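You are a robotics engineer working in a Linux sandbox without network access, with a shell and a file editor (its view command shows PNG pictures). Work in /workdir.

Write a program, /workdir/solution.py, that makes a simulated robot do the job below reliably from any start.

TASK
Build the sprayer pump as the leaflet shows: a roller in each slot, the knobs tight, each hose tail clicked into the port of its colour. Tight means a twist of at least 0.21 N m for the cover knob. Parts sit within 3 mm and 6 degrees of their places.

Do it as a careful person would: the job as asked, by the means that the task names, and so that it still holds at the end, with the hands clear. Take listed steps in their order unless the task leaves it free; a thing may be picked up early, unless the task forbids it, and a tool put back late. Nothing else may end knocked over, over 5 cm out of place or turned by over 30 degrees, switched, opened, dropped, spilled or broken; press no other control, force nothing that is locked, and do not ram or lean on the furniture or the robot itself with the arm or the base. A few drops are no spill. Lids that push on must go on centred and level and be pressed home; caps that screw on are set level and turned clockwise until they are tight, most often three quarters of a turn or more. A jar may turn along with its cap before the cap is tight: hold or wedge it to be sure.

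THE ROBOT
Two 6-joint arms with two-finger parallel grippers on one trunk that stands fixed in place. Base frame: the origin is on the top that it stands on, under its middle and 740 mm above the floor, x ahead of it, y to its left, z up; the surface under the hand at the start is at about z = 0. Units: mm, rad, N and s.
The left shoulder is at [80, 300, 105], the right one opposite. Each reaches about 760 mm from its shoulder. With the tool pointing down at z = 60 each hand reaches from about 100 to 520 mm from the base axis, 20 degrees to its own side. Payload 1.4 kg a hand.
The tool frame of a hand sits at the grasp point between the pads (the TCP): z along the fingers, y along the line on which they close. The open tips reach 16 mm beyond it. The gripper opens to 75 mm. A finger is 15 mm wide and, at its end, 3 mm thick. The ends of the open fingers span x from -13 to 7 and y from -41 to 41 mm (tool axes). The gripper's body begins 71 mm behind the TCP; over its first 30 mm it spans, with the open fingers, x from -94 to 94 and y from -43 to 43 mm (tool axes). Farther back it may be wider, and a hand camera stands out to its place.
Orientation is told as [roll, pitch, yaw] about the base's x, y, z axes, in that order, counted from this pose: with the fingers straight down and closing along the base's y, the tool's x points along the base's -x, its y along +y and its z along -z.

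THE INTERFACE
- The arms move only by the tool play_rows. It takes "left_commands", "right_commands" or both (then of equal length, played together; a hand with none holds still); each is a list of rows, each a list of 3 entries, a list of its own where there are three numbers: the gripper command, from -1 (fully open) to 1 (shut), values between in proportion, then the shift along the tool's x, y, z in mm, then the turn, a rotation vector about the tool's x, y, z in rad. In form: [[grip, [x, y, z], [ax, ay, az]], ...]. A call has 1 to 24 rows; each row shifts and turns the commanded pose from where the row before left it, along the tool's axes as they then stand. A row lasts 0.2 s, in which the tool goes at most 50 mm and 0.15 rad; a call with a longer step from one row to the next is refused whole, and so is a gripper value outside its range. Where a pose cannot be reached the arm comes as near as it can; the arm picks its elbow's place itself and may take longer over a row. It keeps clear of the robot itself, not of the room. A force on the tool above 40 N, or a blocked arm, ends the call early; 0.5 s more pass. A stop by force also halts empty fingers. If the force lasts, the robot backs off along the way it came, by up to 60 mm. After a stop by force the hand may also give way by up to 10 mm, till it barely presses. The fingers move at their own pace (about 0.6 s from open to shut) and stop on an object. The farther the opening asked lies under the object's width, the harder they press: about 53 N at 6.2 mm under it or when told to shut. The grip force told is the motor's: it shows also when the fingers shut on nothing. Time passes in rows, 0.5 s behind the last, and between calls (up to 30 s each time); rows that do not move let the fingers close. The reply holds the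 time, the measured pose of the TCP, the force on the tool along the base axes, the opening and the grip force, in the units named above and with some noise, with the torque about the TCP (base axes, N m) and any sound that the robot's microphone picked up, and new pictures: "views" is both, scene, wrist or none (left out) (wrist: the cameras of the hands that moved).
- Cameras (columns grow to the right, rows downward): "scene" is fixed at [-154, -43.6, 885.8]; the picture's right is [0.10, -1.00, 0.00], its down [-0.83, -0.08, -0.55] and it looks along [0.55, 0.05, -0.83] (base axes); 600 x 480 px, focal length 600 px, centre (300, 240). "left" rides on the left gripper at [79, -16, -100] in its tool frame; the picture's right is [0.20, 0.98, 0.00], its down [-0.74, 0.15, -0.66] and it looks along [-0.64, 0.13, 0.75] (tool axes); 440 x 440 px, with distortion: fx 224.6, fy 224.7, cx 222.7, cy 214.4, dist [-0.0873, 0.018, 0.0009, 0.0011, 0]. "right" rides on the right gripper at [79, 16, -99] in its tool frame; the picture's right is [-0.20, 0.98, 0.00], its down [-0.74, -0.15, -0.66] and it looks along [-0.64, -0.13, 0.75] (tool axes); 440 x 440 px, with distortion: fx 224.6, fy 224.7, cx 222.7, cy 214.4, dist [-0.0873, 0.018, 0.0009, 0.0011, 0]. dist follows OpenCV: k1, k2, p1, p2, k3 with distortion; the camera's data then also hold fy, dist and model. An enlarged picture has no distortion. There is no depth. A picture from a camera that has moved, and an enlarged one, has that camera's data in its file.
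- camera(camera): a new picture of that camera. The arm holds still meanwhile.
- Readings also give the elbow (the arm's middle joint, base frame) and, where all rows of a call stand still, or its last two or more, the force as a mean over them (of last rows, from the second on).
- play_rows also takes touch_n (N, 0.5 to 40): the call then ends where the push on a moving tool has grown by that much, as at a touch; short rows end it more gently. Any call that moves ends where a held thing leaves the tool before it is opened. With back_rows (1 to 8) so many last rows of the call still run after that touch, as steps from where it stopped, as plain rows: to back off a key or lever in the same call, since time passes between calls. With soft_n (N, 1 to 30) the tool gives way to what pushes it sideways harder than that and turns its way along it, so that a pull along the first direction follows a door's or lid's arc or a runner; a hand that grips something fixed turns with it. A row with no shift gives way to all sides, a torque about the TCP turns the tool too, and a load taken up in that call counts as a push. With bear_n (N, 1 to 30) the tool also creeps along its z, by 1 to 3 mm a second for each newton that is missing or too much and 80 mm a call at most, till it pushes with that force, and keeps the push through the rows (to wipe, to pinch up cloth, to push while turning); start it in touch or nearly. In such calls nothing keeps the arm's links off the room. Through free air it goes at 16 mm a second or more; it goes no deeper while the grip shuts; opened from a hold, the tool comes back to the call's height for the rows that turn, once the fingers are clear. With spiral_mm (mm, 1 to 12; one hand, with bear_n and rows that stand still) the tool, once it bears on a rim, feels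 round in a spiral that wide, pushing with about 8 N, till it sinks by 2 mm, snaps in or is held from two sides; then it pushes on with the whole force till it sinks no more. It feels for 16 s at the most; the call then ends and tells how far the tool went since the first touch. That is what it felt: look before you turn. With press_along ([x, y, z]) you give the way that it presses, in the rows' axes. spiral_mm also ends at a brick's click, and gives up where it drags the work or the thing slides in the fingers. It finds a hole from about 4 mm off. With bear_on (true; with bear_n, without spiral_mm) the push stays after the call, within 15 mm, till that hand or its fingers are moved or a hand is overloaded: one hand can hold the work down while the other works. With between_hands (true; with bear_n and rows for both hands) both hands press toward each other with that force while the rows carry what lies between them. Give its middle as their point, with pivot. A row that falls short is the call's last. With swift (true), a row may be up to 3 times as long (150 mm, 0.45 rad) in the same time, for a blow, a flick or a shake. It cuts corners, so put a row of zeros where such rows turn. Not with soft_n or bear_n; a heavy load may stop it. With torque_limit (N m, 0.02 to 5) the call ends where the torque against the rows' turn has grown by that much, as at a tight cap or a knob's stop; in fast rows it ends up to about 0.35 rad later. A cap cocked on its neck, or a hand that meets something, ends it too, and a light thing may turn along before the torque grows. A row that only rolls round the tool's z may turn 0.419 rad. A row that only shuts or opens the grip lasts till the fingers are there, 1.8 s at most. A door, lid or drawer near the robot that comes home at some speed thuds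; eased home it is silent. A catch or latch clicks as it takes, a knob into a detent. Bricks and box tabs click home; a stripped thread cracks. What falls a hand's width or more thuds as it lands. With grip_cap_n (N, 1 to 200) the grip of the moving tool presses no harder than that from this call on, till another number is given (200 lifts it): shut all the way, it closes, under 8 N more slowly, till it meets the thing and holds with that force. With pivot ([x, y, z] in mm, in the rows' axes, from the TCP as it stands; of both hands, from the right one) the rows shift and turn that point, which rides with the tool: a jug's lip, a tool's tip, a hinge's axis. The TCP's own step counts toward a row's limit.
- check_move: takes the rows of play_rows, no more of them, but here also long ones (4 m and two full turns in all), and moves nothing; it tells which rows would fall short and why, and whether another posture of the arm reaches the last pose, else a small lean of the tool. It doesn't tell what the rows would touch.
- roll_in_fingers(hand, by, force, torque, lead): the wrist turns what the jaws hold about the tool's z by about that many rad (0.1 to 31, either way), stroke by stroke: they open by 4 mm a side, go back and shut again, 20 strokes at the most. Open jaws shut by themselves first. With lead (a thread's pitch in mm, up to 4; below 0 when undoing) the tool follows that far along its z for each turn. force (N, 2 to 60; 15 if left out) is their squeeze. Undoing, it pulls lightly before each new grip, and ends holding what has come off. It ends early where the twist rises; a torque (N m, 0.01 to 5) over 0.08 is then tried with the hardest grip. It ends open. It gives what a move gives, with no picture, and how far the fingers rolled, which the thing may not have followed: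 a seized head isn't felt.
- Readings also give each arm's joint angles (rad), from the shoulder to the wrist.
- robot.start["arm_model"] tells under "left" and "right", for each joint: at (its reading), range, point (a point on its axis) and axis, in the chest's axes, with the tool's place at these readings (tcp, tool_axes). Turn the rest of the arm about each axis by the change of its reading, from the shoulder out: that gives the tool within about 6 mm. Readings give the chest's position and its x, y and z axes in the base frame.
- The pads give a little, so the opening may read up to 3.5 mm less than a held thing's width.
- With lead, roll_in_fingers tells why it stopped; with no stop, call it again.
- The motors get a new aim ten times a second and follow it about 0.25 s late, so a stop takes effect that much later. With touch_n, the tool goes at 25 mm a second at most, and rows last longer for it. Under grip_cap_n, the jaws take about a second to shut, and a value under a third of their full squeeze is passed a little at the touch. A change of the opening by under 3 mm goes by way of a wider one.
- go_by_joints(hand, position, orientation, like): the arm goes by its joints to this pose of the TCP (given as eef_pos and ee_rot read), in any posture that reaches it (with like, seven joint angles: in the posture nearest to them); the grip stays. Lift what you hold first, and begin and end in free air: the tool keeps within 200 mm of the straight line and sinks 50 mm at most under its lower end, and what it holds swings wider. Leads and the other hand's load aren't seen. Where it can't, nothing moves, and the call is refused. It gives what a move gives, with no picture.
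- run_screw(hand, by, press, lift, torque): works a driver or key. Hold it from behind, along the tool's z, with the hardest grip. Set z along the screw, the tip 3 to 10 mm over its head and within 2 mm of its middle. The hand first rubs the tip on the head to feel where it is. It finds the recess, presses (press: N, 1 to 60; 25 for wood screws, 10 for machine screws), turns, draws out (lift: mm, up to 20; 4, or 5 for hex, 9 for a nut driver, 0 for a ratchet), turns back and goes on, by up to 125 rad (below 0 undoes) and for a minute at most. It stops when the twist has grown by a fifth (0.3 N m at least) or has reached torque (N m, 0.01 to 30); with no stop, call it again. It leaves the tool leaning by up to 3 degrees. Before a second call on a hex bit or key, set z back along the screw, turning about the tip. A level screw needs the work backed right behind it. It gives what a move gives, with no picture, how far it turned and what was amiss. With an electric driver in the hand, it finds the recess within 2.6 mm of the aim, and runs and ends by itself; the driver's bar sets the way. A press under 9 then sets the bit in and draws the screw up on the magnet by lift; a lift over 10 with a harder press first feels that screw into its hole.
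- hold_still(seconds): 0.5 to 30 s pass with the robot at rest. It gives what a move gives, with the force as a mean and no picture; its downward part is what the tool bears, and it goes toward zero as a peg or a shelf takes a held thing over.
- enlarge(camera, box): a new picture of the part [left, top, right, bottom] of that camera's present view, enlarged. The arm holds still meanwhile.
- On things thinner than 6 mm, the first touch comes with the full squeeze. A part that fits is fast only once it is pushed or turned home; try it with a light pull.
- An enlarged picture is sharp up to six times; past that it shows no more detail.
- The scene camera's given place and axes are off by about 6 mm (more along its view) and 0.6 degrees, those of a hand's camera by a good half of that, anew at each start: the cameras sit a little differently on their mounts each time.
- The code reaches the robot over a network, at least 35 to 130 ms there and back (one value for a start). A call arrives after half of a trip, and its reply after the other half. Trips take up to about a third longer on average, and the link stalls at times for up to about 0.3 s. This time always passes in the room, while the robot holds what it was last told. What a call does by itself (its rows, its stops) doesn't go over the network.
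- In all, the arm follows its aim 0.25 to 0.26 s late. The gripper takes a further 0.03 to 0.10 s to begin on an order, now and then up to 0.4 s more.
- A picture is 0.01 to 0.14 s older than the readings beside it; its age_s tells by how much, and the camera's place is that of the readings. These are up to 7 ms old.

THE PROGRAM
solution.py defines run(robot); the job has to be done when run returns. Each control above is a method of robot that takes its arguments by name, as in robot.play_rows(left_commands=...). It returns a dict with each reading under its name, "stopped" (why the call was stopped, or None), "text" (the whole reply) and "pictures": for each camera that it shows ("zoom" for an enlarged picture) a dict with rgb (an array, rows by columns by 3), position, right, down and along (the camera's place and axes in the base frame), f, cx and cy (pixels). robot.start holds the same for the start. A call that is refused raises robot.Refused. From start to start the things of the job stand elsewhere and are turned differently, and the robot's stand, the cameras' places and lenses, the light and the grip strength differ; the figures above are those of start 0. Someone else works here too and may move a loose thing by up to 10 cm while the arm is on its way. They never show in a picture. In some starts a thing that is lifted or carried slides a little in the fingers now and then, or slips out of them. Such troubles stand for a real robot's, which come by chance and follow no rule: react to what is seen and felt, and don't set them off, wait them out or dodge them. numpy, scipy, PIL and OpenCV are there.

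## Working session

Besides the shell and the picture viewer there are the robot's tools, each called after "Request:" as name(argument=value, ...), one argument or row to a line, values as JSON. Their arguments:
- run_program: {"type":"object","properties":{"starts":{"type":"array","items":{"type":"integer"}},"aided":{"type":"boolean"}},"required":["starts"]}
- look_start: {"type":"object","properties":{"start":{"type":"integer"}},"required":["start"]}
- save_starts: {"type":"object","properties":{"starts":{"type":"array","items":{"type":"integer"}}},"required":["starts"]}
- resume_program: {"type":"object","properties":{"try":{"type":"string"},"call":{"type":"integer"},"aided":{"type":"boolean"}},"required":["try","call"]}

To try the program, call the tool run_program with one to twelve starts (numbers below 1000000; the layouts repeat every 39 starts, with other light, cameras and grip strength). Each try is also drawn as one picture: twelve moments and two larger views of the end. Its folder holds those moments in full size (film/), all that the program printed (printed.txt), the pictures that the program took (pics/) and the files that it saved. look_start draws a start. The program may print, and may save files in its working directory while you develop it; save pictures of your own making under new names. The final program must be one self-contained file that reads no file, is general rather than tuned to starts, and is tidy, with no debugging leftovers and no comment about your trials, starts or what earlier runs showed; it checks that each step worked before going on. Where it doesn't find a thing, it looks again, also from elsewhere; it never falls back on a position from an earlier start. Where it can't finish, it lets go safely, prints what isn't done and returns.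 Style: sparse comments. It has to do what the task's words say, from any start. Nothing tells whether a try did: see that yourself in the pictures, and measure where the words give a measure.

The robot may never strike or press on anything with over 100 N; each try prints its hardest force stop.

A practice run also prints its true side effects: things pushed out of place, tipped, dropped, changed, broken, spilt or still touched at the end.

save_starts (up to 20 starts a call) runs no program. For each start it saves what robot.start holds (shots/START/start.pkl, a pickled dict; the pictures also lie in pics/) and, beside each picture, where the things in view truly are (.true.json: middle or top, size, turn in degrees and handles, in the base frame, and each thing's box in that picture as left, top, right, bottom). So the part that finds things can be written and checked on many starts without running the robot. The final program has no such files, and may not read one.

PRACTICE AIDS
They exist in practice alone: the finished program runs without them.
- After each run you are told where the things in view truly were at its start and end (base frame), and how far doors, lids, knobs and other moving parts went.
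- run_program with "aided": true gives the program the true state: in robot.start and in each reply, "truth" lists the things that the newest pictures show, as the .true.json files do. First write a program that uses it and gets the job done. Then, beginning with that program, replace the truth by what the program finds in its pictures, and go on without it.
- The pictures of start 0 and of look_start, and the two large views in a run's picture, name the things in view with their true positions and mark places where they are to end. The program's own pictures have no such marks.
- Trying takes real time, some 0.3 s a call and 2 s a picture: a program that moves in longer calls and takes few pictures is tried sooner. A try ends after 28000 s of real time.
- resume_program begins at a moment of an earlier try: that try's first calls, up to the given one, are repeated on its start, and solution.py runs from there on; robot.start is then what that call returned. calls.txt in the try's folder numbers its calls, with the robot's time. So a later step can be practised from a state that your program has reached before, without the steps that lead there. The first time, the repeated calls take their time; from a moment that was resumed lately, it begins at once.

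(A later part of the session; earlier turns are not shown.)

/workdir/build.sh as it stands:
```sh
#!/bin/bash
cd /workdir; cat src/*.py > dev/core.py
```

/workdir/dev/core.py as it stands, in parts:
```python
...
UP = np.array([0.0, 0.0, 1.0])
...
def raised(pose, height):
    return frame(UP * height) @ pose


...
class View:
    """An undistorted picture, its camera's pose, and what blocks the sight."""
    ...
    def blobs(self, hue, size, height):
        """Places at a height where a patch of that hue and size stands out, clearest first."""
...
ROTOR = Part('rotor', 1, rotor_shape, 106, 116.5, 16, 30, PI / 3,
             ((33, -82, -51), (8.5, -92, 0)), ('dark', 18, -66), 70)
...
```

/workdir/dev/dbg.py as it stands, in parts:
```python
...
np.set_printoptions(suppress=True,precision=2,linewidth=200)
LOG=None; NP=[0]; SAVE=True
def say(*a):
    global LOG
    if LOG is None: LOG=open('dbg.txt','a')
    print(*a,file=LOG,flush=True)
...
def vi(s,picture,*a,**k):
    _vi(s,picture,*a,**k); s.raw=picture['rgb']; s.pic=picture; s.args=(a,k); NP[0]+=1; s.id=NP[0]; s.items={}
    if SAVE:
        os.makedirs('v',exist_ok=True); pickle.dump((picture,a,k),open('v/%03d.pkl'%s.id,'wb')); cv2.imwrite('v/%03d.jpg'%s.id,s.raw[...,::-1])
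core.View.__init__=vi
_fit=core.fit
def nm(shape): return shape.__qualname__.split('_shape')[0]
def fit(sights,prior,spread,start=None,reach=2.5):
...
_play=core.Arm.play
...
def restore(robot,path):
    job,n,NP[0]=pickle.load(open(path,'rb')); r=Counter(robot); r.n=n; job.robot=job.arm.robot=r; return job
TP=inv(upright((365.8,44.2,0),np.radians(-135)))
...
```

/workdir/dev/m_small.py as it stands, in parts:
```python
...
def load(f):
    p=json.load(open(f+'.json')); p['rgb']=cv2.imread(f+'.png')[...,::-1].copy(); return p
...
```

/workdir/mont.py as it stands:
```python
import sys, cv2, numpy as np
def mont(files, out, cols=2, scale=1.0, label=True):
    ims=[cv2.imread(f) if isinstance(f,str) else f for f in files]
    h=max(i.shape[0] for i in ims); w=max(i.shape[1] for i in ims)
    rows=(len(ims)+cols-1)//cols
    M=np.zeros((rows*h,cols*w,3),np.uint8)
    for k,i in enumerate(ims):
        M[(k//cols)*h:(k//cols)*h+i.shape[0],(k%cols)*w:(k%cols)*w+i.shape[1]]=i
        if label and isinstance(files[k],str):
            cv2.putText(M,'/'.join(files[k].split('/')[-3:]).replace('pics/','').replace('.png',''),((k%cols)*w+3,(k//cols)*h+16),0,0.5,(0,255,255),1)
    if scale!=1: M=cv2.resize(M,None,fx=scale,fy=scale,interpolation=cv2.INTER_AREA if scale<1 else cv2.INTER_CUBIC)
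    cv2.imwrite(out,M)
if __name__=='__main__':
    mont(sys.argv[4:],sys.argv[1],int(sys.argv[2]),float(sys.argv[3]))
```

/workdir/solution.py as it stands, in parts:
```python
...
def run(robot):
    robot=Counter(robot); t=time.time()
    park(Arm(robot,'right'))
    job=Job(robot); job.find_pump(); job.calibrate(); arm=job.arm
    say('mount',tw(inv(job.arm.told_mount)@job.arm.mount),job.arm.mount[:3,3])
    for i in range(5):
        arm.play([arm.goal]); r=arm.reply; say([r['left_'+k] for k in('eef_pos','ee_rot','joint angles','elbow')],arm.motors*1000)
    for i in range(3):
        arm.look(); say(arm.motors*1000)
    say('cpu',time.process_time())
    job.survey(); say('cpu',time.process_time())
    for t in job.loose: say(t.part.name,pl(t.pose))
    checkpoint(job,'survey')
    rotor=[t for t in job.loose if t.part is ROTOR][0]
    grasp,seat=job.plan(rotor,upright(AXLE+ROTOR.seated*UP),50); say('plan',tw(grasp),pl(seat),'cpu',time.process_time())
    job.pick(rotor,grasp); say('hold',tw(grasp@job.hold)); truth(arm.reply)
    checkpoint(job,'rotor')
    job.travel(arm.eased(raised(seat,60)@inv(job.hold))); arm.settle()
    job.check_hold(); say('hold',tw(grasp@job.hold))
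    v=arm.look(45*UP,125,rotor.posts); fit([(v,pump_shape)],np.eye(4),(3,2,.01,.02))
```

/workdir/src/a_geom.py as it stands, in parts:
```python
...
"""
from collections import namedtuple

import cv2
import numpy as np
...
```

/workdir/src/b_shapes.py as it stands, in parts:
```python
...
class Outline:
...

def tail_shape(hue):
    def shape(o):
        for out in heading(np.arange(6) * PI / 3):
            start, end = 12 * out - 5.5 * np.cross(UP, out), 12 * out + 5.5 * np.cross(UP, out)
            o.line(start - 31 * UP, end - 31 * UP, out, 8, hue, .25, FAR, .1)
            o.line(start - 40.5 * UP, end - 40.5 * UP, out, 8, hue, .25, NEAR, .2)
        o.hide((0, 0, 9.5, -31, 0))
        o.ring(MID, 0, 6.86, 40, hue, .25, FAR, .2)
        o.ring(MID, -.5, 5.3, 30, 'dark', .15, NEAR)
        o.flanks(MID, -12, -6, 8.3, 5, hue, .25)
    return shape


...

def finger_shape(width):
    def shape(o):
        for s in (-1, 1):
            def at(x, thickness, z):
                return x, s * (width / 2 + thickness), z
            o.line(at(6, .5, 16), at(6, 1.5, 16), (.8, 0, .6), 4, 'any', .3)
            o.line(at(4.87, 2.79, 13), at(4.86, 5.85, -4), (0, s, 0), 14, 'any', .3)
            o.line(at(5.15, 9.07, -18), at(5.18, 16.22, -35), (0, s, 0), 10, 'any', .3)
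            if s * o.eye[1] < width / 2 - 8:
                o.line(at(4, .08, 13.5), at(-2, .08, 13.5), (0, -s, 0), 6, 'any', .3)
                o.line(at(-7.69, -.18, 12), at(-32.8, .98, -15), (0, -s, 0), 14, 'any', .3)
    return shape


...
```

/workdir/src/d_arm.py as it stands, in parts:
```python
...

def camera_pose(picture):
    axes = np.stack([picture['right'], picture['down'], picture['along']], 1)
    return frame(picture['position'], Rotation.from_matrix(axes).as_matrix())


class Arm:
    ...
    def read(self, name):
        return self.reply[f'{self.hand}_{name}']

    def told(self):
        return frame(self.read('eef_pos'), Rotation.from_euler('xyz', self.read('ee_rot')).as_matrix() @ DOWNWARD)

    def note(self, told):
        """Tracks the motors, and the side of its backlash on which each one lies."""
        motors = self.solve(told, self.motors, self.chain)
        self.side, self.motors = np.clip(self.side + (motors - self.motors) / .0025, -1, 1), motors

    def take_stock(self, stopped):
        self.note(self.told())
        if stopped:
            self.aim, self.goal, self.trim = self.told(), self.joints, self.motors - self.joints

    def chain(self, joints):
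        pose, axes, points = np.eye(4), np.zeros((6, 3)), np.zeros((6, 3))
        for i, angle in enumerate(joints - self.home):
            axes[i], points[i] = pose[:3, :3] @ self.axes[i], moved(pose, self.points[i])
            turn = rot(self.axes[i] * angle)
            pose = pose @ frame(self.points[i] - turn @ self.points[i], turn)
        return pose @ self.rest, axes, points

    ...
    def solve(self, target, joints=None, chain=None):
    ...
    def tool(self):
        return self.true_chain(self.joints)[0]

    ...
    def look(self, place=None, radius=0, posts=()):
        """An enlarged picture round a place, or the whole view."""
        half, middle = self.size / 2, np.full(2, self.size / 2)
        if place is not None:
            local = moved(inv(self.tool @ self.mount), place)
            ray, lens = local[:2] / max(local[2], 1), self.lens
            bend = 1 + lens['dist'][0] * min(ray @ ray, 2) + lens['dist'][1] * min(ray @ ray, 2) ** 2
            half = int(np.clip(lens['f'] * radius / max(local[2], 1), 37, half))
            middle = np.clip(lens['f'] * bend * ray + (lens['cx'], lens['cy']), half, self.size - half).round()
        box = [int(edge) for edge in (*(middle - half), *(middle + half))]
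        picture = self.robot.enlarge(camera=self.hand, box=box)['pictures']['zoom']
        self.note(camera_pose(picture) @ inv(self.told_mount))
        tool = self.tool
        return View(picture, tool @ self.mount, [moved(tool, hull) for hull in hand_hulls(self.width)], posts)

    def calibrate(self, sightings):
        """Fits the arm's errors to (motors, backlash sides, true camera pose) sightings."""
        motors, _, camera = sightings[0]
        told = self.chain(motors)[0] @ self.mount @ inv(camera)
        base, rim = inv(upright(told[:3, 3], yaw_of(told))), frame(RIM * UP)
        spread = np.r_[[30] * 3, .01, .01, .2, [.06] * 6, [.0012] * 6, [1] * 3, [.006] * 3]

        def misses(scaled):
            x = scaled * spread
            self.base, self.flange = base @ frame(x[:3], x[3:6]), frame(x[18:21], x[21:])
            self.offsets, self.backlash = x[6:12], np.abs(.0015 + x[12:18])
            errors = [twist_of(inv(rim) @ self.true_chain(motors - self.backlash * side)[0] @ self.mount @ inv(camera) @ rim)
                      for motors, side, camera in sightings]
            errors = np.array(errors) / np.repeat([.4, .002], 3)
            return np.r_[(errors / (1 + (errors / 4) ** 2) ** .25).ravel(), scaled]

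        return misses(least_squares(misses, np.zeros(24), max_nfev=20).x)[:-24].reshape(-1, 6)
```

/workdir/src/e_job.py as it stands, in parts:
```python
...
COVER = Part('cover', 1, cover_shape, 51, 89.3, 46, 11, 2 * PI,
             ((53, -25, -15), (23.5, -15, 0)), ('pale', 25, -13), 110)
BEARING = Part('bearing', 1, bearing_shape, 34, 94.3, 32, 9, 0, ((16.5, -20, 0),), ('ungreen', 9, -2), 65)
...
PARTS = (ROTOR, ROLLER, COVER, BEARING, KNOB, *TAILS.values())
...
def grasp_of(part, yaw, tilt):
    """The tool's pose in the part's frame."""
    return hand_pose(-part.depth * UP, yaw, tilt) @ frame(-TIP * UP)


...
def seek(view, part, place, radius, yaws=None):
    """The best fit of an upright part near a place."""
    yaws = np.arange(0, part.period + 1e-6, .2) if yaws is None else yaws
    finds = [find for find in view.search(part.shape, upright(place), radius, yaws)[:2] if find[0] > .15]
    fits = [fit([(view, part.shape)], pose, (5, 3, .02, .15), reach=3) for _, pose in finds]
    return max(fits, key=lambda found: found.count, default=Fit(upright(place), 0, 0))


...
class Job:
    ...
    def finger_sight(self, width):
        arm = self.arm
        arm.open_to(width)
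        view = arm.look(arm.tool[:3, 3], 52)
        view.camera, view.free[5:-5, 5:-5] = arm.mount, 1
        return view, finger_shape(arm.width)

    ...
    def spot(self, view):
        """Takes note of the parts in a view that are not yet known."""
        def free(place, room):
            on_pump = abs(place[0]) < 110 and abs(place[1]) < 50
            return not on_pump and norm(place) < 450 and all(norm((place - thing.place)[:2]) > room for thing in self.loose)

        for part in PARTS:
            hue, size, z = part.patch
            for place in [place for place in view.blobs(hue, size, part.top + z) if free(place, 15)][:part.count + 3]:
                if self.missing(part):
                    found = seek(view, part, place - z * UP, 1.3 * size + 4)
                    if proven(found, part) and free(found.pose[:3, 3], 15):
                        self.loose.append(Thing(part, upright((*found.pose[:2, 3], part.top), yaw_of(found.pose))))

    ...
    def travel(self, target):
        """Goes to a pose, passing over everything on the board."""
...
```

```bash
cd /workdir; grep -v "empty_pump" runs/012_start0/dbg.txt | tail -75 | cut -c1-260
```

```text
  fit v26 cover (137.33 -100.18 49.80 yaw 79.1 lean 0.19 0.72) d [0.02 -0.34 -1.20 | 0.06 0.75 -1.09] share 0.23 n 27
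  fit v26 cover (127.90 -104.40 51.32 yaw -163.9 lean 0.06 -0.41) d [-0.11 -0.28 0.32 | -0.41 0.05 1.29] share 0.25 n 27
  fit v26 cover (-116.43 -103.37 49.95 yaw 148.8 lean 0.48 -0.30) d [0.44 -1.19 -1.05 | -0.01 -0.57 -0.19] share 0.24 n 38
  fit v26 cover (-117.00 -104.74 48.84 yaw 23.7 lean -0.01 -0.31) d [-0.36 0.02 -2.16 | 0.28 -0.13 0.74] share 0.24 n 45
  fit v26 cover (158.08 174.47 50.56 yaw 32.9 lean -0.23 -0.20) d [-0.87 -1.93 -0.44 | 0.04 -0.30 -1.45] share 0.41 n 26
  fit v26 cover (158.71 175.68 49.91 yaw 1.0 lean 0.06 0.42) d [1.00 -0.88 -1.09 | -0.41 0.06 1.02] share 0.46 n 23
  fit v26 knob (146.60 -80.04 37.85 yaw 19.3 lean 0.04 -0.03) d [0.86 -0.65 -0.15 | 0.04 0.03 -3.57] share 0.42 n 10
  fit v26 knob (146.63 -81.74 38.11 yaw 34.7 lean 0.03 0.04) d [0.60 -1.02 0.11 | -0.02 0.05 0.33] share 0.61 n 14
  fit v26 knob (5.89 219.90 37.05 yaw 13.6 lean -0.04 0.08) d [2.95 -2.23 -0.95 | -0.09 -0.03 2.19] share 0.19 n 16
  fit v26 knob (6.18 222.21 35.72 yaw 40.1 lean 0.23 0.10) d [0.68 -4.40 -2.28 | 0.08 0.24 -5.78] share 0.21 n 17
  fit v26 knob (177.92 219.86 37.04 yaw 34.6 lean -0.05 -0.02) d [-1.63 -0.93 -0.96 | -0.01 -0.05 0.21] share 0.20 n 11
  fit v26 knob (177.97 219.55 37.07 yaw 1.4 lean -0.10 -0.01) d [-0.77 -2.00 -0.93 | 0.01 -0.10 1.35] share 0.24 n 13
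  fit v26 knob (77.39 -100.92 36.64 yaw 33.8 lean -0.11 -0.05) d [0.46 1.26 -1.36 | -0.02 -0.12 -0.57] share 0.22 n 23
  fit v26 knob (61.73 -112.78 37.62 yaw -1.1 lean 0.01 -0.14) d [0.32 -0.18 -0.38 | 0.14 0.01 -1.08] share 0.20 n 20
  fit v26 knob (35.20 -181.99 38.10 yaw 0.1 lean -0.00 -0.01) d [0.27 -0.28 0.10 | 0.01 -0.00 0.09] share 0.48 n 10
  fit v26 knob (34.38 -182.43 37.88 yaw 54.9 lean 0.01 0.01) d [-0.91 0.07 -0.12 | 0.00 0.01 -2.40] share 0.32 n 7
  fit v26 tail (9.30 -109.85 73.02 yaw 58.9 lean -0.51 0.84) d [-0.48 0.42 1.02 | -0.87 0.45 1.62] share 0.97 n 65
  fit v26 tail (9.28 -109.82 72.95 yaw -0.5 lean -0.47 0.92) d [-0.63 -0.15 0.95 | -0.91 -0.47 -0.52] share 0.97 n 65
  fit v26 tail (69.77 -108.62 69.92 yaw 0.6 lean 0.40 1.13) d [0.08 0.77 -2.08 | -1.13 0.40 0.57] share 0.95 n 71
  fit v26 tail (69.79 -108.64 69.96 yaw 60.7 lean 0.48 1.12) d [0.69 0.33 -2.04 | -0.17 1.20 3.41] share 0.96 n 73
  56   85.7 n8  at 123.2 -119.5 200.4 lag  -0.6   1.6   0.4 |   0.2   0.2   0.7 F  -1.0  -3.1  -3.6 Tz -0.02 s0 1.0 w 74.7 0.0  
  fit v27 cover (-70.21 164.52 51.96 yaw -4.2 lean -0.08 -0.15) d [-1.86 1.84 0.96 | 0.16 -0.07 -4.18] share 0.36 n 32
  fit v27 cover (-70.37 165.10 51.81 yaw -9.4 lean -0.42 -0.10) d [-2.22 2.25 0.81 | 0.15 -0.40 -4.59] share 0.38 n 36
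  fit v27 cover (194.06 -105.32 51.55 yaw 172.5 lean 0.43 0.87) d [0.51 -0.32 0.55 | 0.92 -0.30 0.64] share 0.17 n 40
  fit v27 cover (198.57 -107.59 49.15 yaw -74.4 lean -0.60 0.17) d [0.12 1.81 -1.85 | 0.53 -0.33 -0.86] share 0.19 n 46
  fit v27 cover (94.66 168.25 49.98 yaw -2.4 lean 0.36 0.28) d [1.01 -0.01 -1.02 | -0.30 0.34 2.38] share 0.38 n 36
  fit v27 cover (92.40 166.54 51.67 yaw -13.4 lean 0.18 0.12) d [-0.70 -2.08 0.67 | -0.16 0.14 2.84] share 0.37 n 34
  fit v27 knob (272.44 -80.29 39.99 yaw 0.1 lean 0.11 0.37) d [-1.94 -0.55 1.99 | -0.37 0.11 0.12] share 0.71 n 73
  fit v27 knob (272.36 -80.39 40.16 yaw 60.1 lean 0.17 0.44) d [-1.64 1.36 2.16 | -0.08 0.46 2.84] share 0.72 n 73
  fit v27 knob (210.00 -81.48 41.83 yaw 59.8 lean -0.31 0.24) d [-2.74 0.46 3.83 | -0.39 0.04 2.47] share 0.75 n 75
  fit v27 knob (209.97 -81.52 41.90 yaw 0.1 lean -0.27 0.22) d [-1.89 -2.10 3.90 | -0.22 -0.27 0.08] share 0.74 n 74
  fit v27 knob (148.98 -81.33 41.63 yaw -0.0 lean -0.08 0.48) d [-0.96 -1.25 3.63 | -0.48 -0.08 -0.04] share 0.83 n 86
  fit v27 knob (148.96 -81.41 41.74 yaw 59.9 lean -0.09 0.48) d [-1.64 0.11 3.74 | -0.33 0.36 2.61] share 0.85 n 88
  58   91.9 n7  at 212.5 -165.6 200.8 lag  -0.6   2.9   0.8 |   0.2   0.0   0.8 F   0.4   1.6   1.1 Tz 0.09 s0 1.0 w 74.7 0.0  
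  fit v28 cover (269.96 -245.35 51.61 yaw 126.0 lean 0.33 0.02) d [0.41 -0.66 0.61 | 0.28 -0.18 -0.09] share 0.13 n 18
  fit v28 cover (269.64 -245.79 51.46 yaw -108.3 lean -0.76 0.06) d [-0.26 -0.12 0.46 | 0.74 0.18 -0.42] share 0.14 n 21
  fit v28 cover (150.13 -106.97 49.70 yaw -165.9 lean -0.00 0.52) d [-0.12 -1.01 -1.30 | 0.50 -0.13 -0.67] share 0.16 n 34
  fit v28 cover (156.89 -108.42 49.46 yaw 171.0 lean -1.19 0.71) d [0.49 -1.79 -1.54 | 0.53 1.28 -0.88] share 0.17 n 42
  fit v28 cover (138.79 175.16 48.71 yaw -13.6 lean -0.46 0.18) d [-1.30 0.06 -2.29 | -0.05 -0.49 2.62] share 0.43 n 36
  fit v28 cover (149.18 175.50 48.26 yaw 19.2 lean 0.35 0.89) d [0.42 0.64 -2.74 | -0.70 0.64 -3.69] share 0.42 n 34
  61  101.2 n25 at -190.1 -212.4 201.7 lag   0.2   1.2   1.7 |   0.4   0.1   0.0 F  -2.6   4.6   3.7 Tz 0.08 s0 -1.0 w 74.7 0.1  
  fit v29 cover (-263.53 -119.60 51.55 yaw -71.5 lean -0.50 0.65) d [0.18 -0.29 0.55 | 0.29 -0.77 2.00] share 0.19 n 47
  fit v29 cover (-261.72 -118.81 49.00 yaw -49.3 lean -0.26 0.20) d [-0.86 -0.19 -2.00 | 0.07 -0.32 1.35] share 0.18 n 44
  63  106.4 n6  at -199.7 -139.5 201.8 lag   1.0  -1.8   1.8 |  -0.2  -0.3   0.4 F   4.4  -4.4  -5.2 Tz 0.00 s0 1.0 w 74.7 0.1  
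  fit v30 cover (-159.34 -107.00 50.32 yaw 68.7 lean -0.17 0.30) d [0.87 0.16 -0.68 | -0.27 0.22 -0.05] share 0.13 n 32
  fit v30 cover (-141.79 -107.72 49.97 yaw -152.9 lean -0.23 -0.11) d [0.42 -0.38 -1.03 | 0.00 0.25 0.87] share 0.15 n 28
  65  112.6 n8  at -80.8 -66.8 201.3 lag   0.4  -0.2   1.3 |  -0.2  -0.1   0.2 F   0.7  -4.9  -4.4 Tz 0.00 s0 1.0 w 74.7 0.0  
  fit v31 cover (-150.01 275.52 51.36 yaw 47.0 lean 0.52 -0.16) d [-0.11 -0.82 0.36 | 0.49 0.24 1.14] share 0.22 n 26
  fit v31 cover (-189.98 263.18 50.99 yaw 150.9 lean 0.10 0.17) d [1.68 0.06 -0.01 | 0.20 -0.01 1.92] share 0.24 n 34
  fit v31 cover (6.52 182.11 51.77 yaw -106.9 lean -0.48 0.47) d [-0.91 1.16 0.77 | 0.60 -0.31 0.96] share 0.31 n 44
  fit v31 cover (7.81 182.40 51.48 yaw -98.5 lean -0.24 0.41) d [-0.83 0.29 0.48 | 0.29 -0.38 -2.03] share 0.37 n 50
  fit v31 cover (-229.58 -28.95 50.56 yaw -164.9 lean 0.35 0.28) d [-1.10 -0.24 -0.44 | 0.18 -0.41 0.33] share 0.20 n 47
  fit v31 cover (-230.80 -29.65 51.07 yaw 47.2 lean -0.13 0.47) d [-0.29 0.03 0.07 | -0.42 0.25 1.39] share 0.17 n 36
  fit v31 cover (-143.99 -97.35 52.16 yaw 127.8 lean 0.06 0.14) d [-0.14 -0.75 1.16 | 0.13 0.07 1.71] share 0.12 n 25
  fit v31 cover (-143.80 -98.11 49.52 yaw 12.5 lean -0.28 0.24) d [0.78 -0.60 -1.48 | -0.29 -0.22 1.03] share 0.14 n 30
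  67  118.2 n9  at  73.4 -50.8 197.0 lag  -0.6  -1.6  -3.0 |  -0.6   0.1   0.3 F   0.6   6.6   3.3 Tz -0.05 s0 1.0 w 74.7 0.1  
  fit v32 cover (-123.23 210.79 50.93 yaw 33.0 lean -0.87 0.02) d [1.19 -1.48 -0.07 | -0.50 -0.71 -1.42] share 0.46 n 44
  fit v32 cover (-128.16 223.92 51.20 yaw -28.0 lean 0.18 -0.07) d [-0.13 0.18 0.20 | -0.02 0.19 -0.28] share 0.32 n 29
  fit v32 cover (203.69 45.69 50.75 yaw -0.0 lean 0.08 -0.38) d [-1.00 0.13 -0.25 | 0.38 0.08 -0.04] share 0.95 n 194
  fit v32 cover (203.72 45.73 50.69 yaw -0.0 lean 0.11 -0.42) d [1.29 0.28 -0.31 | 0.41 0.13 4.74] share 0.95 n 194
cpu 44.629724631
rotor (-186.08 62.87 106.00 yaw 60.0 lean 0.00 0.00)
roller (-165.09 -86.07 45.00 yaw -0.0 lean 0.00 0.00)
roller (-165.03 -33.81 45.00 yaw -0.2 lean 0.00 0.00)
roller (-215.55 -85.72 45.00 yaw -0.5 lean 0.00 0.00)
roller (-266.04 -85.54 45.00 yaw -5.2 lean 0.00 0.00)
roller (-215.24 -33.86 45.00 yaw -0.0 lean 0.00 0.00)
roller (-265.56 -33.68 45.00 yaw -2.7 lean 0.00 0.00)
bearing (-59.93 -108.97 34.00 yaw 2.2 lean 0.00 0.00)
green hose tail (9.30 -109.85 72.00 yaw 58.9 lean 0.00 0.00)
red hose tail (69.79 -108.64 72.00 yaw 60.7 lean 0.00 0.00)
knob (272.44 -80.29 38.00 yaw 0.1 lean 0.00 0.00)
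knob (210.00 -81.48 38.00 yaw 59.8 lean 0.00 0.00)
knob (148.96 -81.41 38.00 yaw 59.9 lean 0.00 0.00)
cover (203.69 45.69 51.00 yaw -0.0 lean 0.00 0.00)
```

```bash
cd /workdir; grep -E -A12 "^mount" runs/012_start0/dbg.txt | cut -c1-220; grep "cal 1[0-9]" runs/012_start0/dbg.txt | tail -1; grep -E "^\[" runs/012_start0/dbg.txt | tail -3
cat > dev/t10.py <<'E'
import sys,glob; sys.path.insert(0,'/workdir/dev')
import dbg; from dbg import *; dbg.SAVE=False
V=[f'runs/011_start{s}/v/0{k}.pkl' for s in(0,1,5) for k in(23,24)]+[f'runs/012_start0/v/0{k}.pkl' for k in(27,28,32)]
for hue,size,z,tg in(('pale',25,38,(204,45)),('blue',25,38,(204,45)),('blue',15,38,(204,45)),('pale',15,38,(204,45)),('pale',10,45,(204,45)),('yellow',4,36,(204,81)),('dark',6,42,(204,43))):
    out=[]
    for f in V:
        p,a,kw=pickle.load(open(f,'rb')); v=View(p,*a,**kw)
        B=[b for b in v.blobs(hue,size,z) if not(abs(b[0])<110 and abs(b[1])<50) and norm(b)<450]
        d=[norm(b[:2]-tg) for b in B]; i=[i for i,x in enumerate(d) if x<40]
        out.append('%d:%2.0f'%(i[0],d[i[0]]) if i else '----')
    print(hue,size,*out)
E
python3 dev/t10.py; python3 mont.py tmp/a.png 3 1.2 runs/012_start0/v/02[578].jpg
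```

```text
mount [0.69 0.73 0.20 | 0.25 -0.13 0.35] [ 78.72 -15.56 -99.99]
  44   67.3 n1  at   4.2 -39.5 124.2 lag  -0.1   0.5  -0.7 |  -0.3   0.6   0.8 F  -0.5   6.8   1.6 Tz 0.05 s0 -1.0 w 74.7 0.1  
[[337.0, 71.0, 126.6], [0.016, -0.03, -0.681], [0.696, 0.499, 0.0, 1.189, 1.426, 1.587, 0.016], [171.1, 206.2, 337.2]] [ 696.5   496.84 1191.55 1423.31 1587.16   15.42]
  45   68.0 n1  at   4.2 -39.5 124.2 lag  -0.1   0.5  -0.7 |  -0.3   0.6   0.8 F  -0.4   6.5   2.4 Tz 0.10 s0 -1.0 w 74.7 0.1  
[[337.0, 71.0, 126.6], [0.016, -0.03, -0.681], [0.696, 0.499, 0.0, 1.189, 1.426, 1.587, 0.016], [171.1, 206.2, 337.2]] [ 696.5   496.84 1191.55 1423.31 1587.16   15.42]
  46   68.8 n1  at   4.2 -39.5 124.3 lag  -0.1   0.5  -0.7 |  -0.3   0.6   0.8 F   1.6   6.1   1.1 Tz 0.03 s0 -1.0 w 74.7 0.0  
[[337.0, 71.0, 126.7], [0.016, -0.03, -0.681], [0.696, 0.499, 0.0, 1.189, 1.426, 1.587, 0.016], [171.1, 206.2, 337.2]] [ 696.5   496.89 1191.07 1423.74 1587.15   15.42]
  47   69.5 n1  at   4.2 -39.5 124.3 lag  -0.1   0.5  -0.7 |  -0.3   0.6   0.8 F  -0.1   4.9   1.8 Tz 0.09 s0 -1.0 w 74.7 0.2  
[[337.0, 71.0, 126.7], [0.016, -0.03, -0.681], [0.696, 0.497, 0.0, 1.189, 1.426, 1.587, 0.016], [171.1, 206.2, 337.2]] [ 696.5   496.89 1191.07 1423.74 1587.15   15.42]
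  48   70.3 n1  at   4.2 -39.5 124.3 lag  -0.1   0.5  -0.7 |  -0.3   0.6   0.8 F  -0.3   6.1   1.8 Tz 0.10 s0 -1.0 w 74.7 0.1  
[[337.0, 71.0, 126.7], [0.016, -0.03, -0.681], [0.696, 0.497, 0.0, 1.189, 1.426, 1.587, 0.016], [171.1, 206.2, 337.2]] [ 696.5   496.89 1191.07 1423.74 1587.15   15.42]
[ 696.82  498.23 1189.12 1424.73 1586.73   15.88]
[ 696.82  498.23 1189.12 1424.73 1586.73   15.88]
  cal 12 rms [0.33 0.23 0.23 0.12 0.09 0.08] off [-0.2   0.95 -0.35  0.08 -1.03  0.2 ] back [0.14 0.07 0.06 0.03 0.08 0.13] flange [1.20 0.15 -0.99 | -0.00 0.03 -0.02] pump in base (364.38 44.26 -1.67 yaw -134.9 lean 0.96 -0.11)
[ 696.82  498.23 1189.12 1424.73 1586.73   15.88]
[ 696.82  498.23 1189.12 1424.73 1586.73   15.88]
[ 696.82  498.23 1189.12 1424.73 1586.73   15.88]
pale 25 4:38 5: 5 ---- ---- ---- ---- 5:40 7:25 1:34
blue 25 3:28 ---- 3:22 ---- ---- ---- ---- 3:34 4:16
blue 15 4:16 0: 8 3:16 0:11 3:13 0: 4 3:15 0:14 1:23
pale 15 4:30 6:13 6:30 9:29 7:29 7:18 6:36 3:25 2:34
pale 10 2:34 4:22 4:28 6:26 3:33 11:24 1:36 3:27 6:36
yellow 4 8:36 0:23 6:38 3:32 12:40 8:29 11:34 ---- 1: 4
dark 6 18: 5 24:11 29:12 25:18 17:11 23:15 17:13 32:16 12:12
```

View /workdir/tmp/a.png

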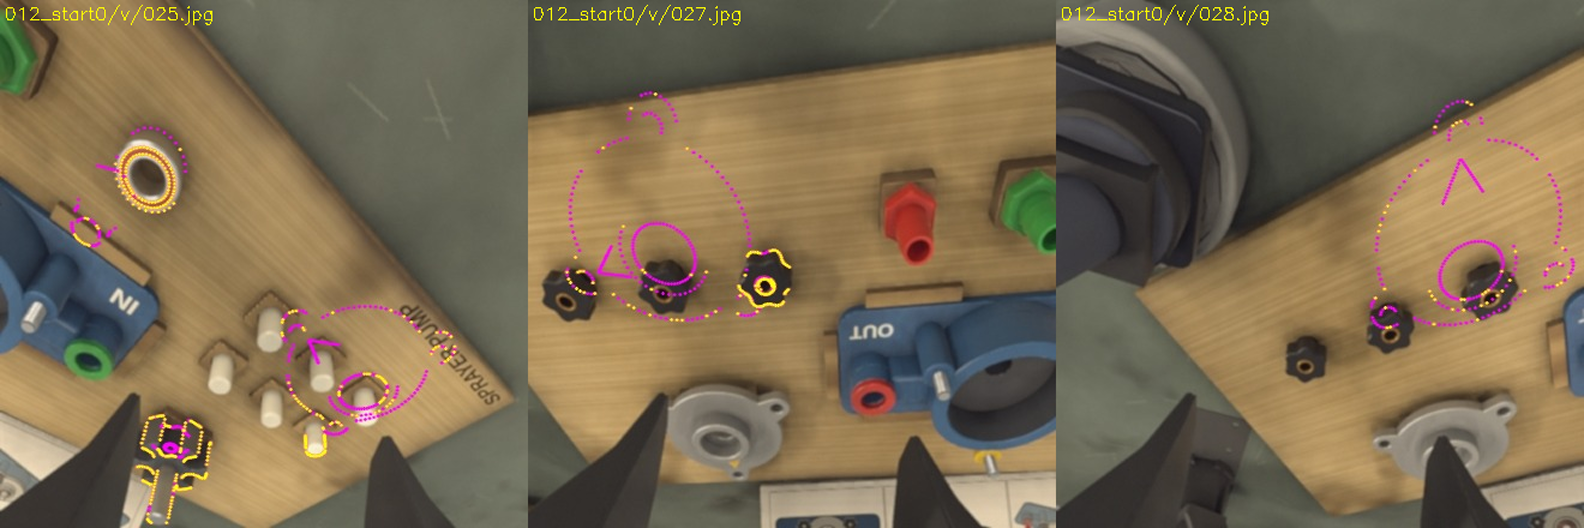

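```bash
cd /workdir; python3 - <<'E'
import re,textwrap
s=open('src/b_shapes.py').read()
def unnest(s,name,arg):
    a=s.index(f'def {name}({arg}):'); b=s.index('    return shape\n',a)
    body=s[a:b].split('\n')[2:]
    return s[:a]+f'def {name}(o, {arg}):\n'+'\n'.join(l[4:] for l in body)+s[b+len('    return shape\n'):]
s=unnest(s,'tail_shape','hue'); s=unnest(s,'finger_shape','width')
open('src/b_shapes.py','w').write(s)
s=open('src/a_geom.py').read().replace('from collections import namedtuple\n','from collections import namedtuple\nfrom functools import partial\n'); open('src/a_geom.py','w').write(s)
s=open('src/e_job.py').read()
s=s.replace('tail_shape(hue)','partial(tail_shape, hue=hue)').replace('finger_shape(arm.width)','partial(finger_shape, width=arm.width)')
s=s.replace("('pale', 25, -13)","('blue', 15, -13)").replace("[:part.count + 3]","[:part.count + 5]").replace("1.3 * size + 4","1.4 * size + 4").replace("find[0] > .15","find[0] > .22")
open('src/e_job.py','w').write(s)
s=open('src/d_arm.py').read()
s=s.replace('''    def note(self, told):
        """Tracks the motors, and the side of its backlash on which each one lies."""
        motors = self.solve(told, self.motors, self.chain)
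        self.side, self.motors = np.clip(self.side + (motors - self.motors) / .0025, -1, 1), motors

    def take_stock(self, stopped):
        self.note(self.told())
''','''    def take_stock(self, stopped):
        """Tracks the motors, and the side of its backlash on which each one lies."""
        motors = self.solve(self.told(), self.motors, self.chain)
        self.side, self.motors = np.clip(self.side + (motors - self.motors) / .0025, -1, 1), motors
''')
s=s.replace('''        self.note(camera_pose(picture) @ inv(self.told_mount))
''','''        self.motors = self.solve(camera_pose(picture) @ inv(self.told_mount), self.motors, self.chain)
''')
s=s.replace("[.0012] * 6","BACKLASH * .5 + .0004").replace("np.abs(.0015 + x[12:18])","BACKLASH + x[12:18]")
s=s.replace('def camera_pose','BACKLASH = np.array([.0024, .0003, .0003, .001, .0015, .0012])\n\n\ndef camera_pose')
open('src/d_arm.py','w').write(s)
s=open('dev/dbg.py').read()
s=s.replace("def nm(shape): return shape.__qualname__.split('_shape')[0]","def nm(shape): return getattr(shape,'func',shape).__qualname__.split('_shape')[0]")
s=s.replace("r.n=n; job.robot","r.n=n\n    for t in job.loose+job.fitted+([job.held] if job.held else []): t.part=[p for p in PARTS if p.name==t.part.name][0]\n    job.robot")
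s=s.replace("    if SAVE:\n        say('  fit","    if SAVE and (f.share>.5 or not QUIET[0]):\n        say('  fit").replace("SAVE=True","SAVE=True; QUIET=[False]")
s+='''
def quiet(name):
    f=getattr(core.Job,name)
    def g(*a,**k):
        QUIET[0]=True
        try: return f(*a,**k)
        finally: QUIET[0]=False
    setattr(core.Job,name,g)
quiet('spot')
'''
open('dev/dbg.py','w').write(s)
s=open('solution.py').read()
a=s.index('    for i in range(5)'); b=s.index("    say('cpu'")
open('solution.py','w').write(s[:a]+s[b:])
E
./build.sh; python3 -c "
import sys; sys.path.insert(0,'dev'); import dbg"
```

```text
(no output)
```

Request:
run_program(
  starts=[0],
  aided=true,
)

```text
start 0: the program ran to its end; ended at 123 s after 88 calls; force stops 0; side effects: rp rotor is still touched; picture: runs/013_start0/film.png
truly, at the start (base frame, mm): rotor middle [537.0, 134.0, 60.0], turned -135.0 degrees; roller middle [527.0, 258.0, 30.0], turned -135.0 degrees; roller middle [491.0, 223.0, 30.0], turned -135.0 degrees; roller middle [456.0, 187.0, 30.0], turned -135.0 degrees; roller middle [490.0, 295.0, 30.0], turned -135.0 degrees; roller middle [455.0, 260.0, 30.0], turned -135.0 degrees; roller middle [419.0, 224.0, 30.0], turned -135.0 degrees; pump cover middle [261.0, -140.0, 39.0], turned -135.0 degrees; bearing middle [329.0, 166.0, 24.0], turned -135.0 degrees; cover knob middle [202.0, -4.0, 26.0], turned -135.0 degrees; cover knob middle [158.0, -47.0, 26.0], turned -135.0 degrees; cover knob middle [114.0, -91.0, 26.0], turned -135.0 degrees; green hose tail middle [279.0, 117.0, 43.0], turned -135.0 degrees; red hose tail middle [237.0, 74.0, 43.0], turned -135.0 degrees; lid middle [315.0, -428.0, 173.0], turned -135.0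 degrees; spray can middle [315.0, -428.0, 89.0], turned -135.0 degrees
truly, at the end (base frame, mm): rotor middle [360.0, 49.0, 129.0], turned -135.0 degrees; roller middle [527.0, 258.0, 30.0], turned -135.0 degrees; roller middle [491.0, 223.0, 30.0], turned -135.0 degrees; roller middle [456.0, 187.0, 30.0], turned -135.0 degrees; roller middle [490.0, 295.0, 30.0], turned -135.0 degrees; roller middle [455.0, 260.0, 30.0], turned -135.0 degrees; roller middle [419.0, 224.0, 30.0], turned -135.0 degrees; pump cover middle [261.0, -140.0, 39.0], turned -135.0 degrees; bearing middle [329.0, 166.0, 24.0], turned -135.0 degrees; cover knob middle [202.0, -4.0, 26.0], turned -135.0 degrees; cover knob middle [158.0, -47.0, 26.0], turned -135.0 degrees; cover knob middle [114.0, -91.0, 26.0], turned -135.0 degrees; green hose tail middle [279.0, 117.0, 43.0], turned -135.0 degrees; red hose tail middle [237.0, 74.0, 43.0], turned -135.0 degrees; lid middle [315.0, -428.0, 173.0], turned -135.0 degrees; pump body middle [370.0, 40.0, 49.0], turned -135.0 degrees
ck survey 49
ck rotor 78
```

```bash
cd /workdir; grep -A100 -m1 "^rotor" runs/013_start0/dbg.txt | cut -c1-220; grep cpu runs/013_start0/dbg.txt
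```

```text
rotor (-186.83 63.26 106.00 yaw 0.2 lean 0.00 0.00)
roller (-165.64 -85.65 45.00 yaw -0.0 lean 0.00 0.00)
roller (-165.97 -32.91 45.00 yaw 0.0 lean 0.00 0.00)
roller (-215.97 -85.64 45.00 yaw 0.0 lean 0.00 0.00)
roller (-216.06 -33.17 45.00 yaw -0.3 lean 0.00 0.00)
roller (-266.13 -85.90 45.00 yaw -4.1 lean 0.00 0.00)
roller (-267.02 -32.75 45.00 yaw -1.3 lean 0.00 0.00)
bearing (-60.08 -108.65 34.00 yaw -0.0 lean 0.00 0.00)
green hose tail (10.26 -109.62 72.00 yaw -0.3 lean 0.00 0.00)
red hose tail (70.69 -108.42 72.00 yaw 0.6 lean 0.00 0.00)
cover (204.62 45.43 51.00 yaw -0.1 lean 0.00 0.00)
knob (272.07 -80.92 38.00 yaw 59.9 lean 0.00 0.00)
knob (209.90 -81.98 38.00 yaw 0.5 lean 0.00 0.00)
knob (148.75 -81.97 38.00 yaw 59.7 lean 0.00 0.00)
CHECKPOINT survey call 49
plan [0.85 -6.47 -15.39 | -121.90 106.90 25.98] (0.00 -5.00 116.50 yaw 0.0 lean 0.00 0.00) cpu 30.697637396
  50   92.9 n19 at -186.1  59.6 168.4 lag  -0.1   2.8   2.8 |   0.3   0.1   0.7 F   3.1  -4.9  -1.2 Tz 0.10 s0 -1.0 w 37.9 0.1  
  fit v25 rotor (-184.32 58.52 106.32 yaw 0.0 lean -0.00 -0.26) d [0.57 -0.86 0.32 | 0.26 -0.00 -0.14] share 0.97 n 155
  52   94.4 n4  at -181.8  50.9 124.3 lag   1.7  -1.2  -2.6 |  -1.0  -0.6   0.7 F  -3.2   6.8   2.2 Tz 0.09 s0 -0.8 w 37.9 0.1  
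  53   95.2 n1  at -183.2  52.4 125.4 lag   0.2   0.4  -1.5 |  -0.4   0.1   0.0 F   1.3   0.3  -3.4 Tz 0.09 s0 -1.0 w 37.9 0.1  
  54   95.9 n1  at -184.0  52.0 126.2 lag  -0.6  -0.1  -0.7 |   0.0   0.3  -0.0 F  -6.8  11.9   3.9 Tz 0.07 s0 -1.0 w 37.9 0.0  
  fit v25 rotor (-184.37 58.60 106.30 yaw 0.0 lean -0.03 -0.18) d [-0.05 0.08 -0.01 | 0.18 -0.03 -0.00] share 0.61 n 194
  fit v26 rotor (-185.22 59.23 106.33 yaw -0.3 lean -0.22 -0.30) d [-0.85 0.63 0.03 | 0.13 -0.19 -0.33] share 0.43 n 68
  fit v26 rotor (-185.54 60.15 108.01 yaw 0.0 lean -0.11 -0.20) d [-1.17 1.56 1.71 | 0.02 -0.08 -0.01] share 0.95 n 151
  56   97.5 n4  at -184.0  50.0  91.2 lag   0.5  -2.8   0.2 |  -0.2  -0.1  -0.0 F  -6.2  10.2   2.9 Tz 0.08 s0 -1.0 w 37.9 0.0  
  57   98.2 n1  at -186.6  54.6  95.4 lag  -2.2   1.9   4.4 |   0.9   0.5  -0.0 F   6.9 -10.6  -3.1 Tz 0.08 s0 -1.0 w 37.9 0.0  
  58   99.0 n1  at -185.9  52.8  92.3 lag  -1.5   0.1   1.4 |   0.4   0.3  -0.1 F  -0.9   2.1   3.0 Tz 0.09 s0 0.2 w 37.9 0.1  
  59   99.7 n1  at -185.1  51.3  88.5 lag  -0.7  -1.5  -2.5 |  -0.0   0.1  -0.2 F  -3.0   6.0   2.6 Tz 0.06 s0 0.8 w 37.9 0.2  
  60  100.6 n1  at -185.6  54.2  92.1 lag  -1.2   1.4   1.2 |   0.6   0.5  -0.3 F   3.2  -7.7  -3.9 Tz 0.07 s0 1.0 w 37.9 0.0  
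  61  101.4 n1  at -184.3  51.9  88.8 lag   0.2  -0.8  -2.2 |   0.1   0.2  -0.3 F  -5.8  10.4   3.4 Tz 0.05 s0 1.0 w 37.9 0.1  
  62  102.2 n1  at -184.4  52.3  89.7 lag  -0.0  -0.5  -1.2 |   0.2   0.3  -0.3 F   0.4  -2.9  -4.1 Tz 0.04 s0 1.0 w 37.9 0.0  
  63  102.9 n1  at -184.5  52.6  90.1 lag  -0.1  -0.1  -0.9 |   0.3   0.3  -0.3 F  -0.9   2.4  -2.1 Tz 0.07 s0 1.0 w 37.9 0.1  
  fit v25 rotor (-184.49 58.60 106.31 yaw -0.1 lean -0.15 -0.17) d [0.74 -0.63 -0.02 | 0.17 -0.15 0.23] share 0.50 n 238
  fit v27 rotor (-185.39 59.68 106.29 yaw -0.3 lean -0.25 -0.35) d [-0.90 1.08 -0.02 | 0.18 -0.10 -0.18] share 0.48 n 76
  fit v27 rotor (-185.48 60.10 105.98 yaw -0.1 lean -0.20 -0.23) d [-1.00 1.50 -0.33 | 0.06 -0.05 0.00] share 0.48 n 77
  65  103.9 n1  at -183.4  51.7  89.0 lag   1.2  -1.5  -1.9 |   0.1   0.2  -0.4 F  -7.0  10.4   2.2 Tz 0.06 s0 1.0 w 37.9 0.1  
  66  104.7 n1  at -186.4  57.8  96.7 lag  -1.8   4.6   5.8 |   1.5   0.9  -0.5 F   5.2 -10.8  -3.7 Tz 0.02 s0 0.8 w 37.9 0.1  
  67  105.4 n1  at -184.3  53.8  92.2 lag   0.2   0.6   1.3 |   0.3   0.3  -0.5 F   3.1  -7.8  -2.2 Tz -0.01 s0 1.0 w 37.9 0.1  
  68  106.2 n1  at -183.9  53.0  91.3 lag   0.6  -0.2   0.4 |  -0.0   0.1  -0.4 F   2.5  -6.1  -0.7 Tz -0.05 s0 0.8 w 37.9 0.1  
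  69  106.9 n1  at -183.8  52.9  90.0 lag   0.7  -0.3  -0.9 |  -0.2   0.0  -0.4 F   5.4 -11.3  -3.8 Tz -0.03 s0 0.3 w 37.9 0.0  
  70  107.7 n1  at -184.0  53.3  90.5 lag   0.5   0.1  -0.4 |  -0.2   0.0  -0.4 F   6.4 -10.6  -3.9 Tz -0.06 s0 -0.5 w 37.9 0.0  
  71  108.4 n1  at -183.8  52.9  90.1 lag   0.7  -0.3  -0.7 |  -0.3  -0.0  -0.4 F   5.7 -10.3  -2.9 Tz -0.07 s0 -0.5 w 37.9 0.0  
  72  109.2 n1  at -184.7  54.4  91.4 lag  -0.2   1.2   0.5 |  -0.2   0.0  -0.4 F   5.6 -10.8  -4.3 Tz 0.01 s0 -1.0 w 37.9 0.1  
  73  109.9 n1  at -184.1  52.9  89.5 lag   0.5  -0.3  -1.4 |  -0.6  -0.2  -0.4 F  -2.0   4.4   2.3 Tz 0.00 s0 -0.5 w 37.9 0.2  
  74  110.6 n1  at -183.8  52.4  88.8 lag   0.8  -0.8  -2.0 |  -0.7  -0.2  -0.4 F  -4.0   6.0   3.1 Tz -0.04 s0 -0.8 w 37.9 0.0  
  75  111.4 n1  at -185.2  55.3  93.2 lag  -0.6   2.0   2.3 |   0.0   0.1  -0.4 F   4.4  -8.8  -4.5 Tz -0.01 s0 -0.8 w 37.9 0.0  
  76  112.7 n3  at -185.4  55.0  93.2 lag  -0.8   1.8   2.3 |   0.0   0.1  -0.3 F  -1.3   4.0   3.4 Tz -0.03 s0 -1.0 w 15.4 52.7  
  77  114.3 n5  at -184.0  52.4 121.8 lag   1.4  -2.5  -1.4 |  -0.7  -0.5  -0.0 F   6.8 -12.2 -11.0 Tz -0.01 s0 -1.0 w 15.4 53.0  
  fit v28 rotor (-184.25 57.88 136.35 yaw 0.1 lean -0.27 0.95) d [-0.16 0.55 1.52 | -0.21 0.18 0.41] share 0.92 n 121
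hold [0.14 -1.25 -0.72 | -0.16 0.11 0.67]
   T rotor [-183.8   54.    88. ] yaw 0.0 tilt 1 [41.0, 135.0]
   T roller [-265.2  -37.2   30. ] yaw 0.0 tilt 0 [14.0, 45.0]
   T roller [-215.   -37.9   30. ] yaw 0.0 tilt 0 [14.0, 45.0]
   T roller [-164.8  -37.2   30. ] yaw 0.0 tilt 0 [14.0, 45.0]
   T roller [-265.2  -89.5   30. ] yaw 0.0 tilt 0 [14.0, 45.0]
   T roller [-215.7  -89.5   30. ] yaw 0.0 tilt 0 [14.0, 45.0]
   T roller [-164.8  -89.5   30. ] yaw 0.0 tilt 0 [14.0, 45.0]
   T pump cover [204.4  56.1  39. ] yaw 0.0 tilt 0 [26.0, 51.0]
   T bearing [ -60.1 -112.1   24. ] yaw 0.0 tilt 0 [14.0, 34.0]
   T cover knob [149.9 -81.7  26. ] yaw 0.0 tilt 0 [14.0, 38.0]
   T cover knob [211.4 -82.4  26. ] yaw 0.0 tilt 0 [14.0, 38.0]
   T cover knob [273.7 -82.4  26. ] yaw 0.0 tilt 0 [14.0, 38.0]
   T green hose tail [   9.9 -112.9   43. ] yaw 0.0 tilt 0 [14.0, 72.0]
   T red hose tail [  70.  -112.1   43. ] yaw 0.0 tilt 0 [14.0, 72.0]
CHECKPOINT rotor call 78
  79  117.9 n14 at   1.6 -18.5 157.9 lag   0.9  -8.3  -3.9 |  -2.6  -0.6  -0.6 F  -0.7   9.8  -0.6 Tz -0.10 s0 1.0 w 15.4 52.9  
  80  118.6 n1  at   0.3 -12.0 160.2 lag  -0.4  -1.8  -1.6 |  -0.6  -0.2   0.0 F  -0.9   7.6  -2.2 Tz -0.11 s0 0.8 w 15.4 52.9  
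  81  119.4 n1  at   0.4 -10.3 160.7 lag  -0.3  -0.1  -1.2 |   0.0  -0.0  -0.0 F  -1.5  -0.9  -8.6 Tz -0.04 s0 1.0 w 15.4 53.2  
  82  120.1 n1  at   0.8  -8.5 162.7 lag   0.1   1.7   0.9 |   0.5   0.0  -0.1 F  -0.8  -2.7  -9.8 Tz -0.10 s0 1.0 w 15.4 52.7  
  83  120.9 n1  at   0.9  -9.6 162.4 lag   0.3   0.6   0.6 |   0.4  -0.0  -0.1 F  -1.2  10.3  -0.4 Tz -0.07 s0 0.3 w 15.4 53.0  
  84  121.6 n1  at   1.0 -11.2 161.1 lag   0.3  -1.0  -0.8 |   0.3  -0.0  -0.1 F  -1.6   8.7  -0.2 Tz -0.08 s0 0.5 w 15.4 52.8  
  85  122.4 n1  at   1.0 -10.6 161.0 lag   0.3  -0.4  -0.8 |   0.4   0.0  -0.1 F   0.1  -0.3  -7.2 Tz -0.07 s0 0.2 w 15.4 53.5  
  86  123.1 n1  at   1.0 -10.0 161.9 lag   0.3   0.2   0.1 |   0.5   0.0  -0.1 F   0.6  -3.8  -9.5 Tz -0.10 s0 -0.6 w 15.4 53.0  
  fit v29 rotor (0.33 -4.75 176.65 yaw -0.3 lean -0.11 -0.55) d [0.04 0.22 0.01 | 0.04 -0.13 -0.19] share 0.96 n 126
hold [0.06 -1.24 -0.69 | -0.22 -0.05 0.39]
  fit v30 pump (-0.14 0.79 0.67 yaw 0.2 lean -0.04 -0.19) d [-0.14 0.79 0.67 | 0.19 -0.04 0.15] share 0.85 n 172
cpu 15.948818475
cpu 26.466143593
plan [0.85 -6.47 -15.39 | -121.90 106.90 25.98] (0.00 -5.00 116.50 yaw 0.0 lean 0.00 0.00) cpu 30.697637396
```

```bash
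cd /workdir; sed -n 52,90p runs/013_start0/calls.txt | cut -c1-250; ls runs/013_start0 runs/013_start0/pics | head -30; cat dev/p1.py dev/p2.py | head -30
```

```text
52 94.4 s play_rows
53 95.2 s play_rows
54 95.9 s play_rows
55 96.0 s enlarge
56 97.5 s play_rows
57 98.2 s play_rows
58 99.0 s play_rows
59 99.7 s play_rows
60 100.6 s play_rows
61 101.4 s play_rows
62 102.2 s play_rows
63 102.9 s play_rows
64 102.9 s enlarge
65 103.9 s play_rows
66 104.7 s play_rows
67 105.4 s play_rows
68 106.2 s play_rows
69 106.9 s play_rows
70 107.7 s play_rows
71 108.4 s play_rows
72 109.2 s play_rows
73 109.9 s play_rows
74 110.6 s play_rows
75 111.4 s play_rows
76 112.7 s play_rows
77 114.3 s play_rows
78 114.3 s enlarge
79 117.9 s play_rows
80 118.6 s play_rows
81 119.4 s play_rows
82 120.1 s play_rows
83 120.9 s play_rows
84 121.6 s play_rows
85 122.4 s play_rows
86 123.1 s play_rows
87 123.2 s enlarge
88 123.3 s enlarge
runs/013_start0:
calls.txt
ck_rotor.pkl
ck_survey.pkl
dbg.txt
film
film.png
pics
printed.txt
solution.py
v

runs/013_start0/pics:
000_left.json
000_left.png
000_right.json
000_right.png
000_scene.json
000_scene.png
004_zoom.json
004_zoom.png
006_zoom.json
006_zoom.png
009_zoom.json
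009_zoom.png
011_zoom.json
011_zoom.png
014_zoom.json
014_zoom.png
016_zoom.json
import pickle,numpy as np,sys,glob
f=lambda v,k=1:' '.join('%5.1f'%x for x in np.array(v)*k)
for t,c,q,p,F,k in pickle.load(open(sorted(glob.glob('runs/*/log.pkl'))[-1],'rb')):
    print('%-5s'%t[:5],k,f(c-q,1e3),'|',f(p),'|',f(F))
import sys; sys.path.insert(0,'/workdir/dev')
from lib0 import *
f=lambda v,k=1:' '.join('%5.1f'%x for x in np.array(v)*k)
st=pickle.load(open('shots/1/start.pkl','rb')); K=Kin(st,'left'); q0=K.ik(mk([362,48,135],-0.7,-0.26))[0]; F0,J=K.fk(q0,True); Rz=rv([0,0,0.7]); print(q0)
print(np.round(np.vstack([Rz@J[:3],Rz@J[3:]]),2))
for t,c,q,F,T,k in pickle.load(open('runs/008_start1/log.pkl','rb')):
    d=J@(q-c); F=np.array(F); tau=J.T@np.r_[F,np.array(T)*1000]/1000
    print('%-5s'%t[:4],'cmd',f(Rz@(J@c)[:3]),'| err',f(Rz@d[:3]),'|',f(Rz@d[3:],1e3),'|',f(Rz@F),'| tau',' '.join('%5.2f'%x for x in tau))
```

```bash
cd /workdir; cat > solution.py <<'E'
import sys; sys.path.insert(0,'/workdir/dev')
from dbg import *
import dbg
def run(robot):
    job=restore(robot,'/workdir/runs/013_start0/ck_survey.pkl'); arm=job.arm
    rotor=[t for t in job.loose if t.part is ROTOR][0]
    G=raised(rotor.pose@grasp_of(ROTOR,np.radians(82),.28),45)
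    job.travel(G)
    L=[]
    def step(tag,d,zeros=0):
        G[:3,3]+=d; q=arm.solve(G)
        dbg._play(arm,[q]*(1+zeros))
        pose,ax,pt=arm.chain(arm.motors); J=np.c_[np.cross(ax,pose[:3,3]-pt),ax]; tau=J@np.r_[arm.read('force'),1000*np.array(arm.read('torque'))]/1000
        f=lambda v:' '.join('%5.1f'%x for x in v)
        say('%-4s'%tag,'cmd',f(G[:3,3]),'lag',f(arm.tool[:3,3]-G[:3,3]),'| dq',f(1e3*(arm.motors-q)),'| q',f(1e3*(arm.motors-q0)),'| tau',' '.join('%5.2f'%x for x in tau))
    q0=arm.goal
    for i in range(10): step('+.2',.2*UP)
    for i in range(10): step('+1',UP)
    for i in range(12): step('-1',-UP)
    for i in range(5): step('+2',2*UP); step('-2',-2*UP)
    for i in range(5): step('+2z',2*UP,3); step('-2z',-2*UP,3)
    for i in range(10): step('-.5',-.5*UP,2)
    for i in range(10): step('.02',.02*UP)
E
```

```text
(no output)
```

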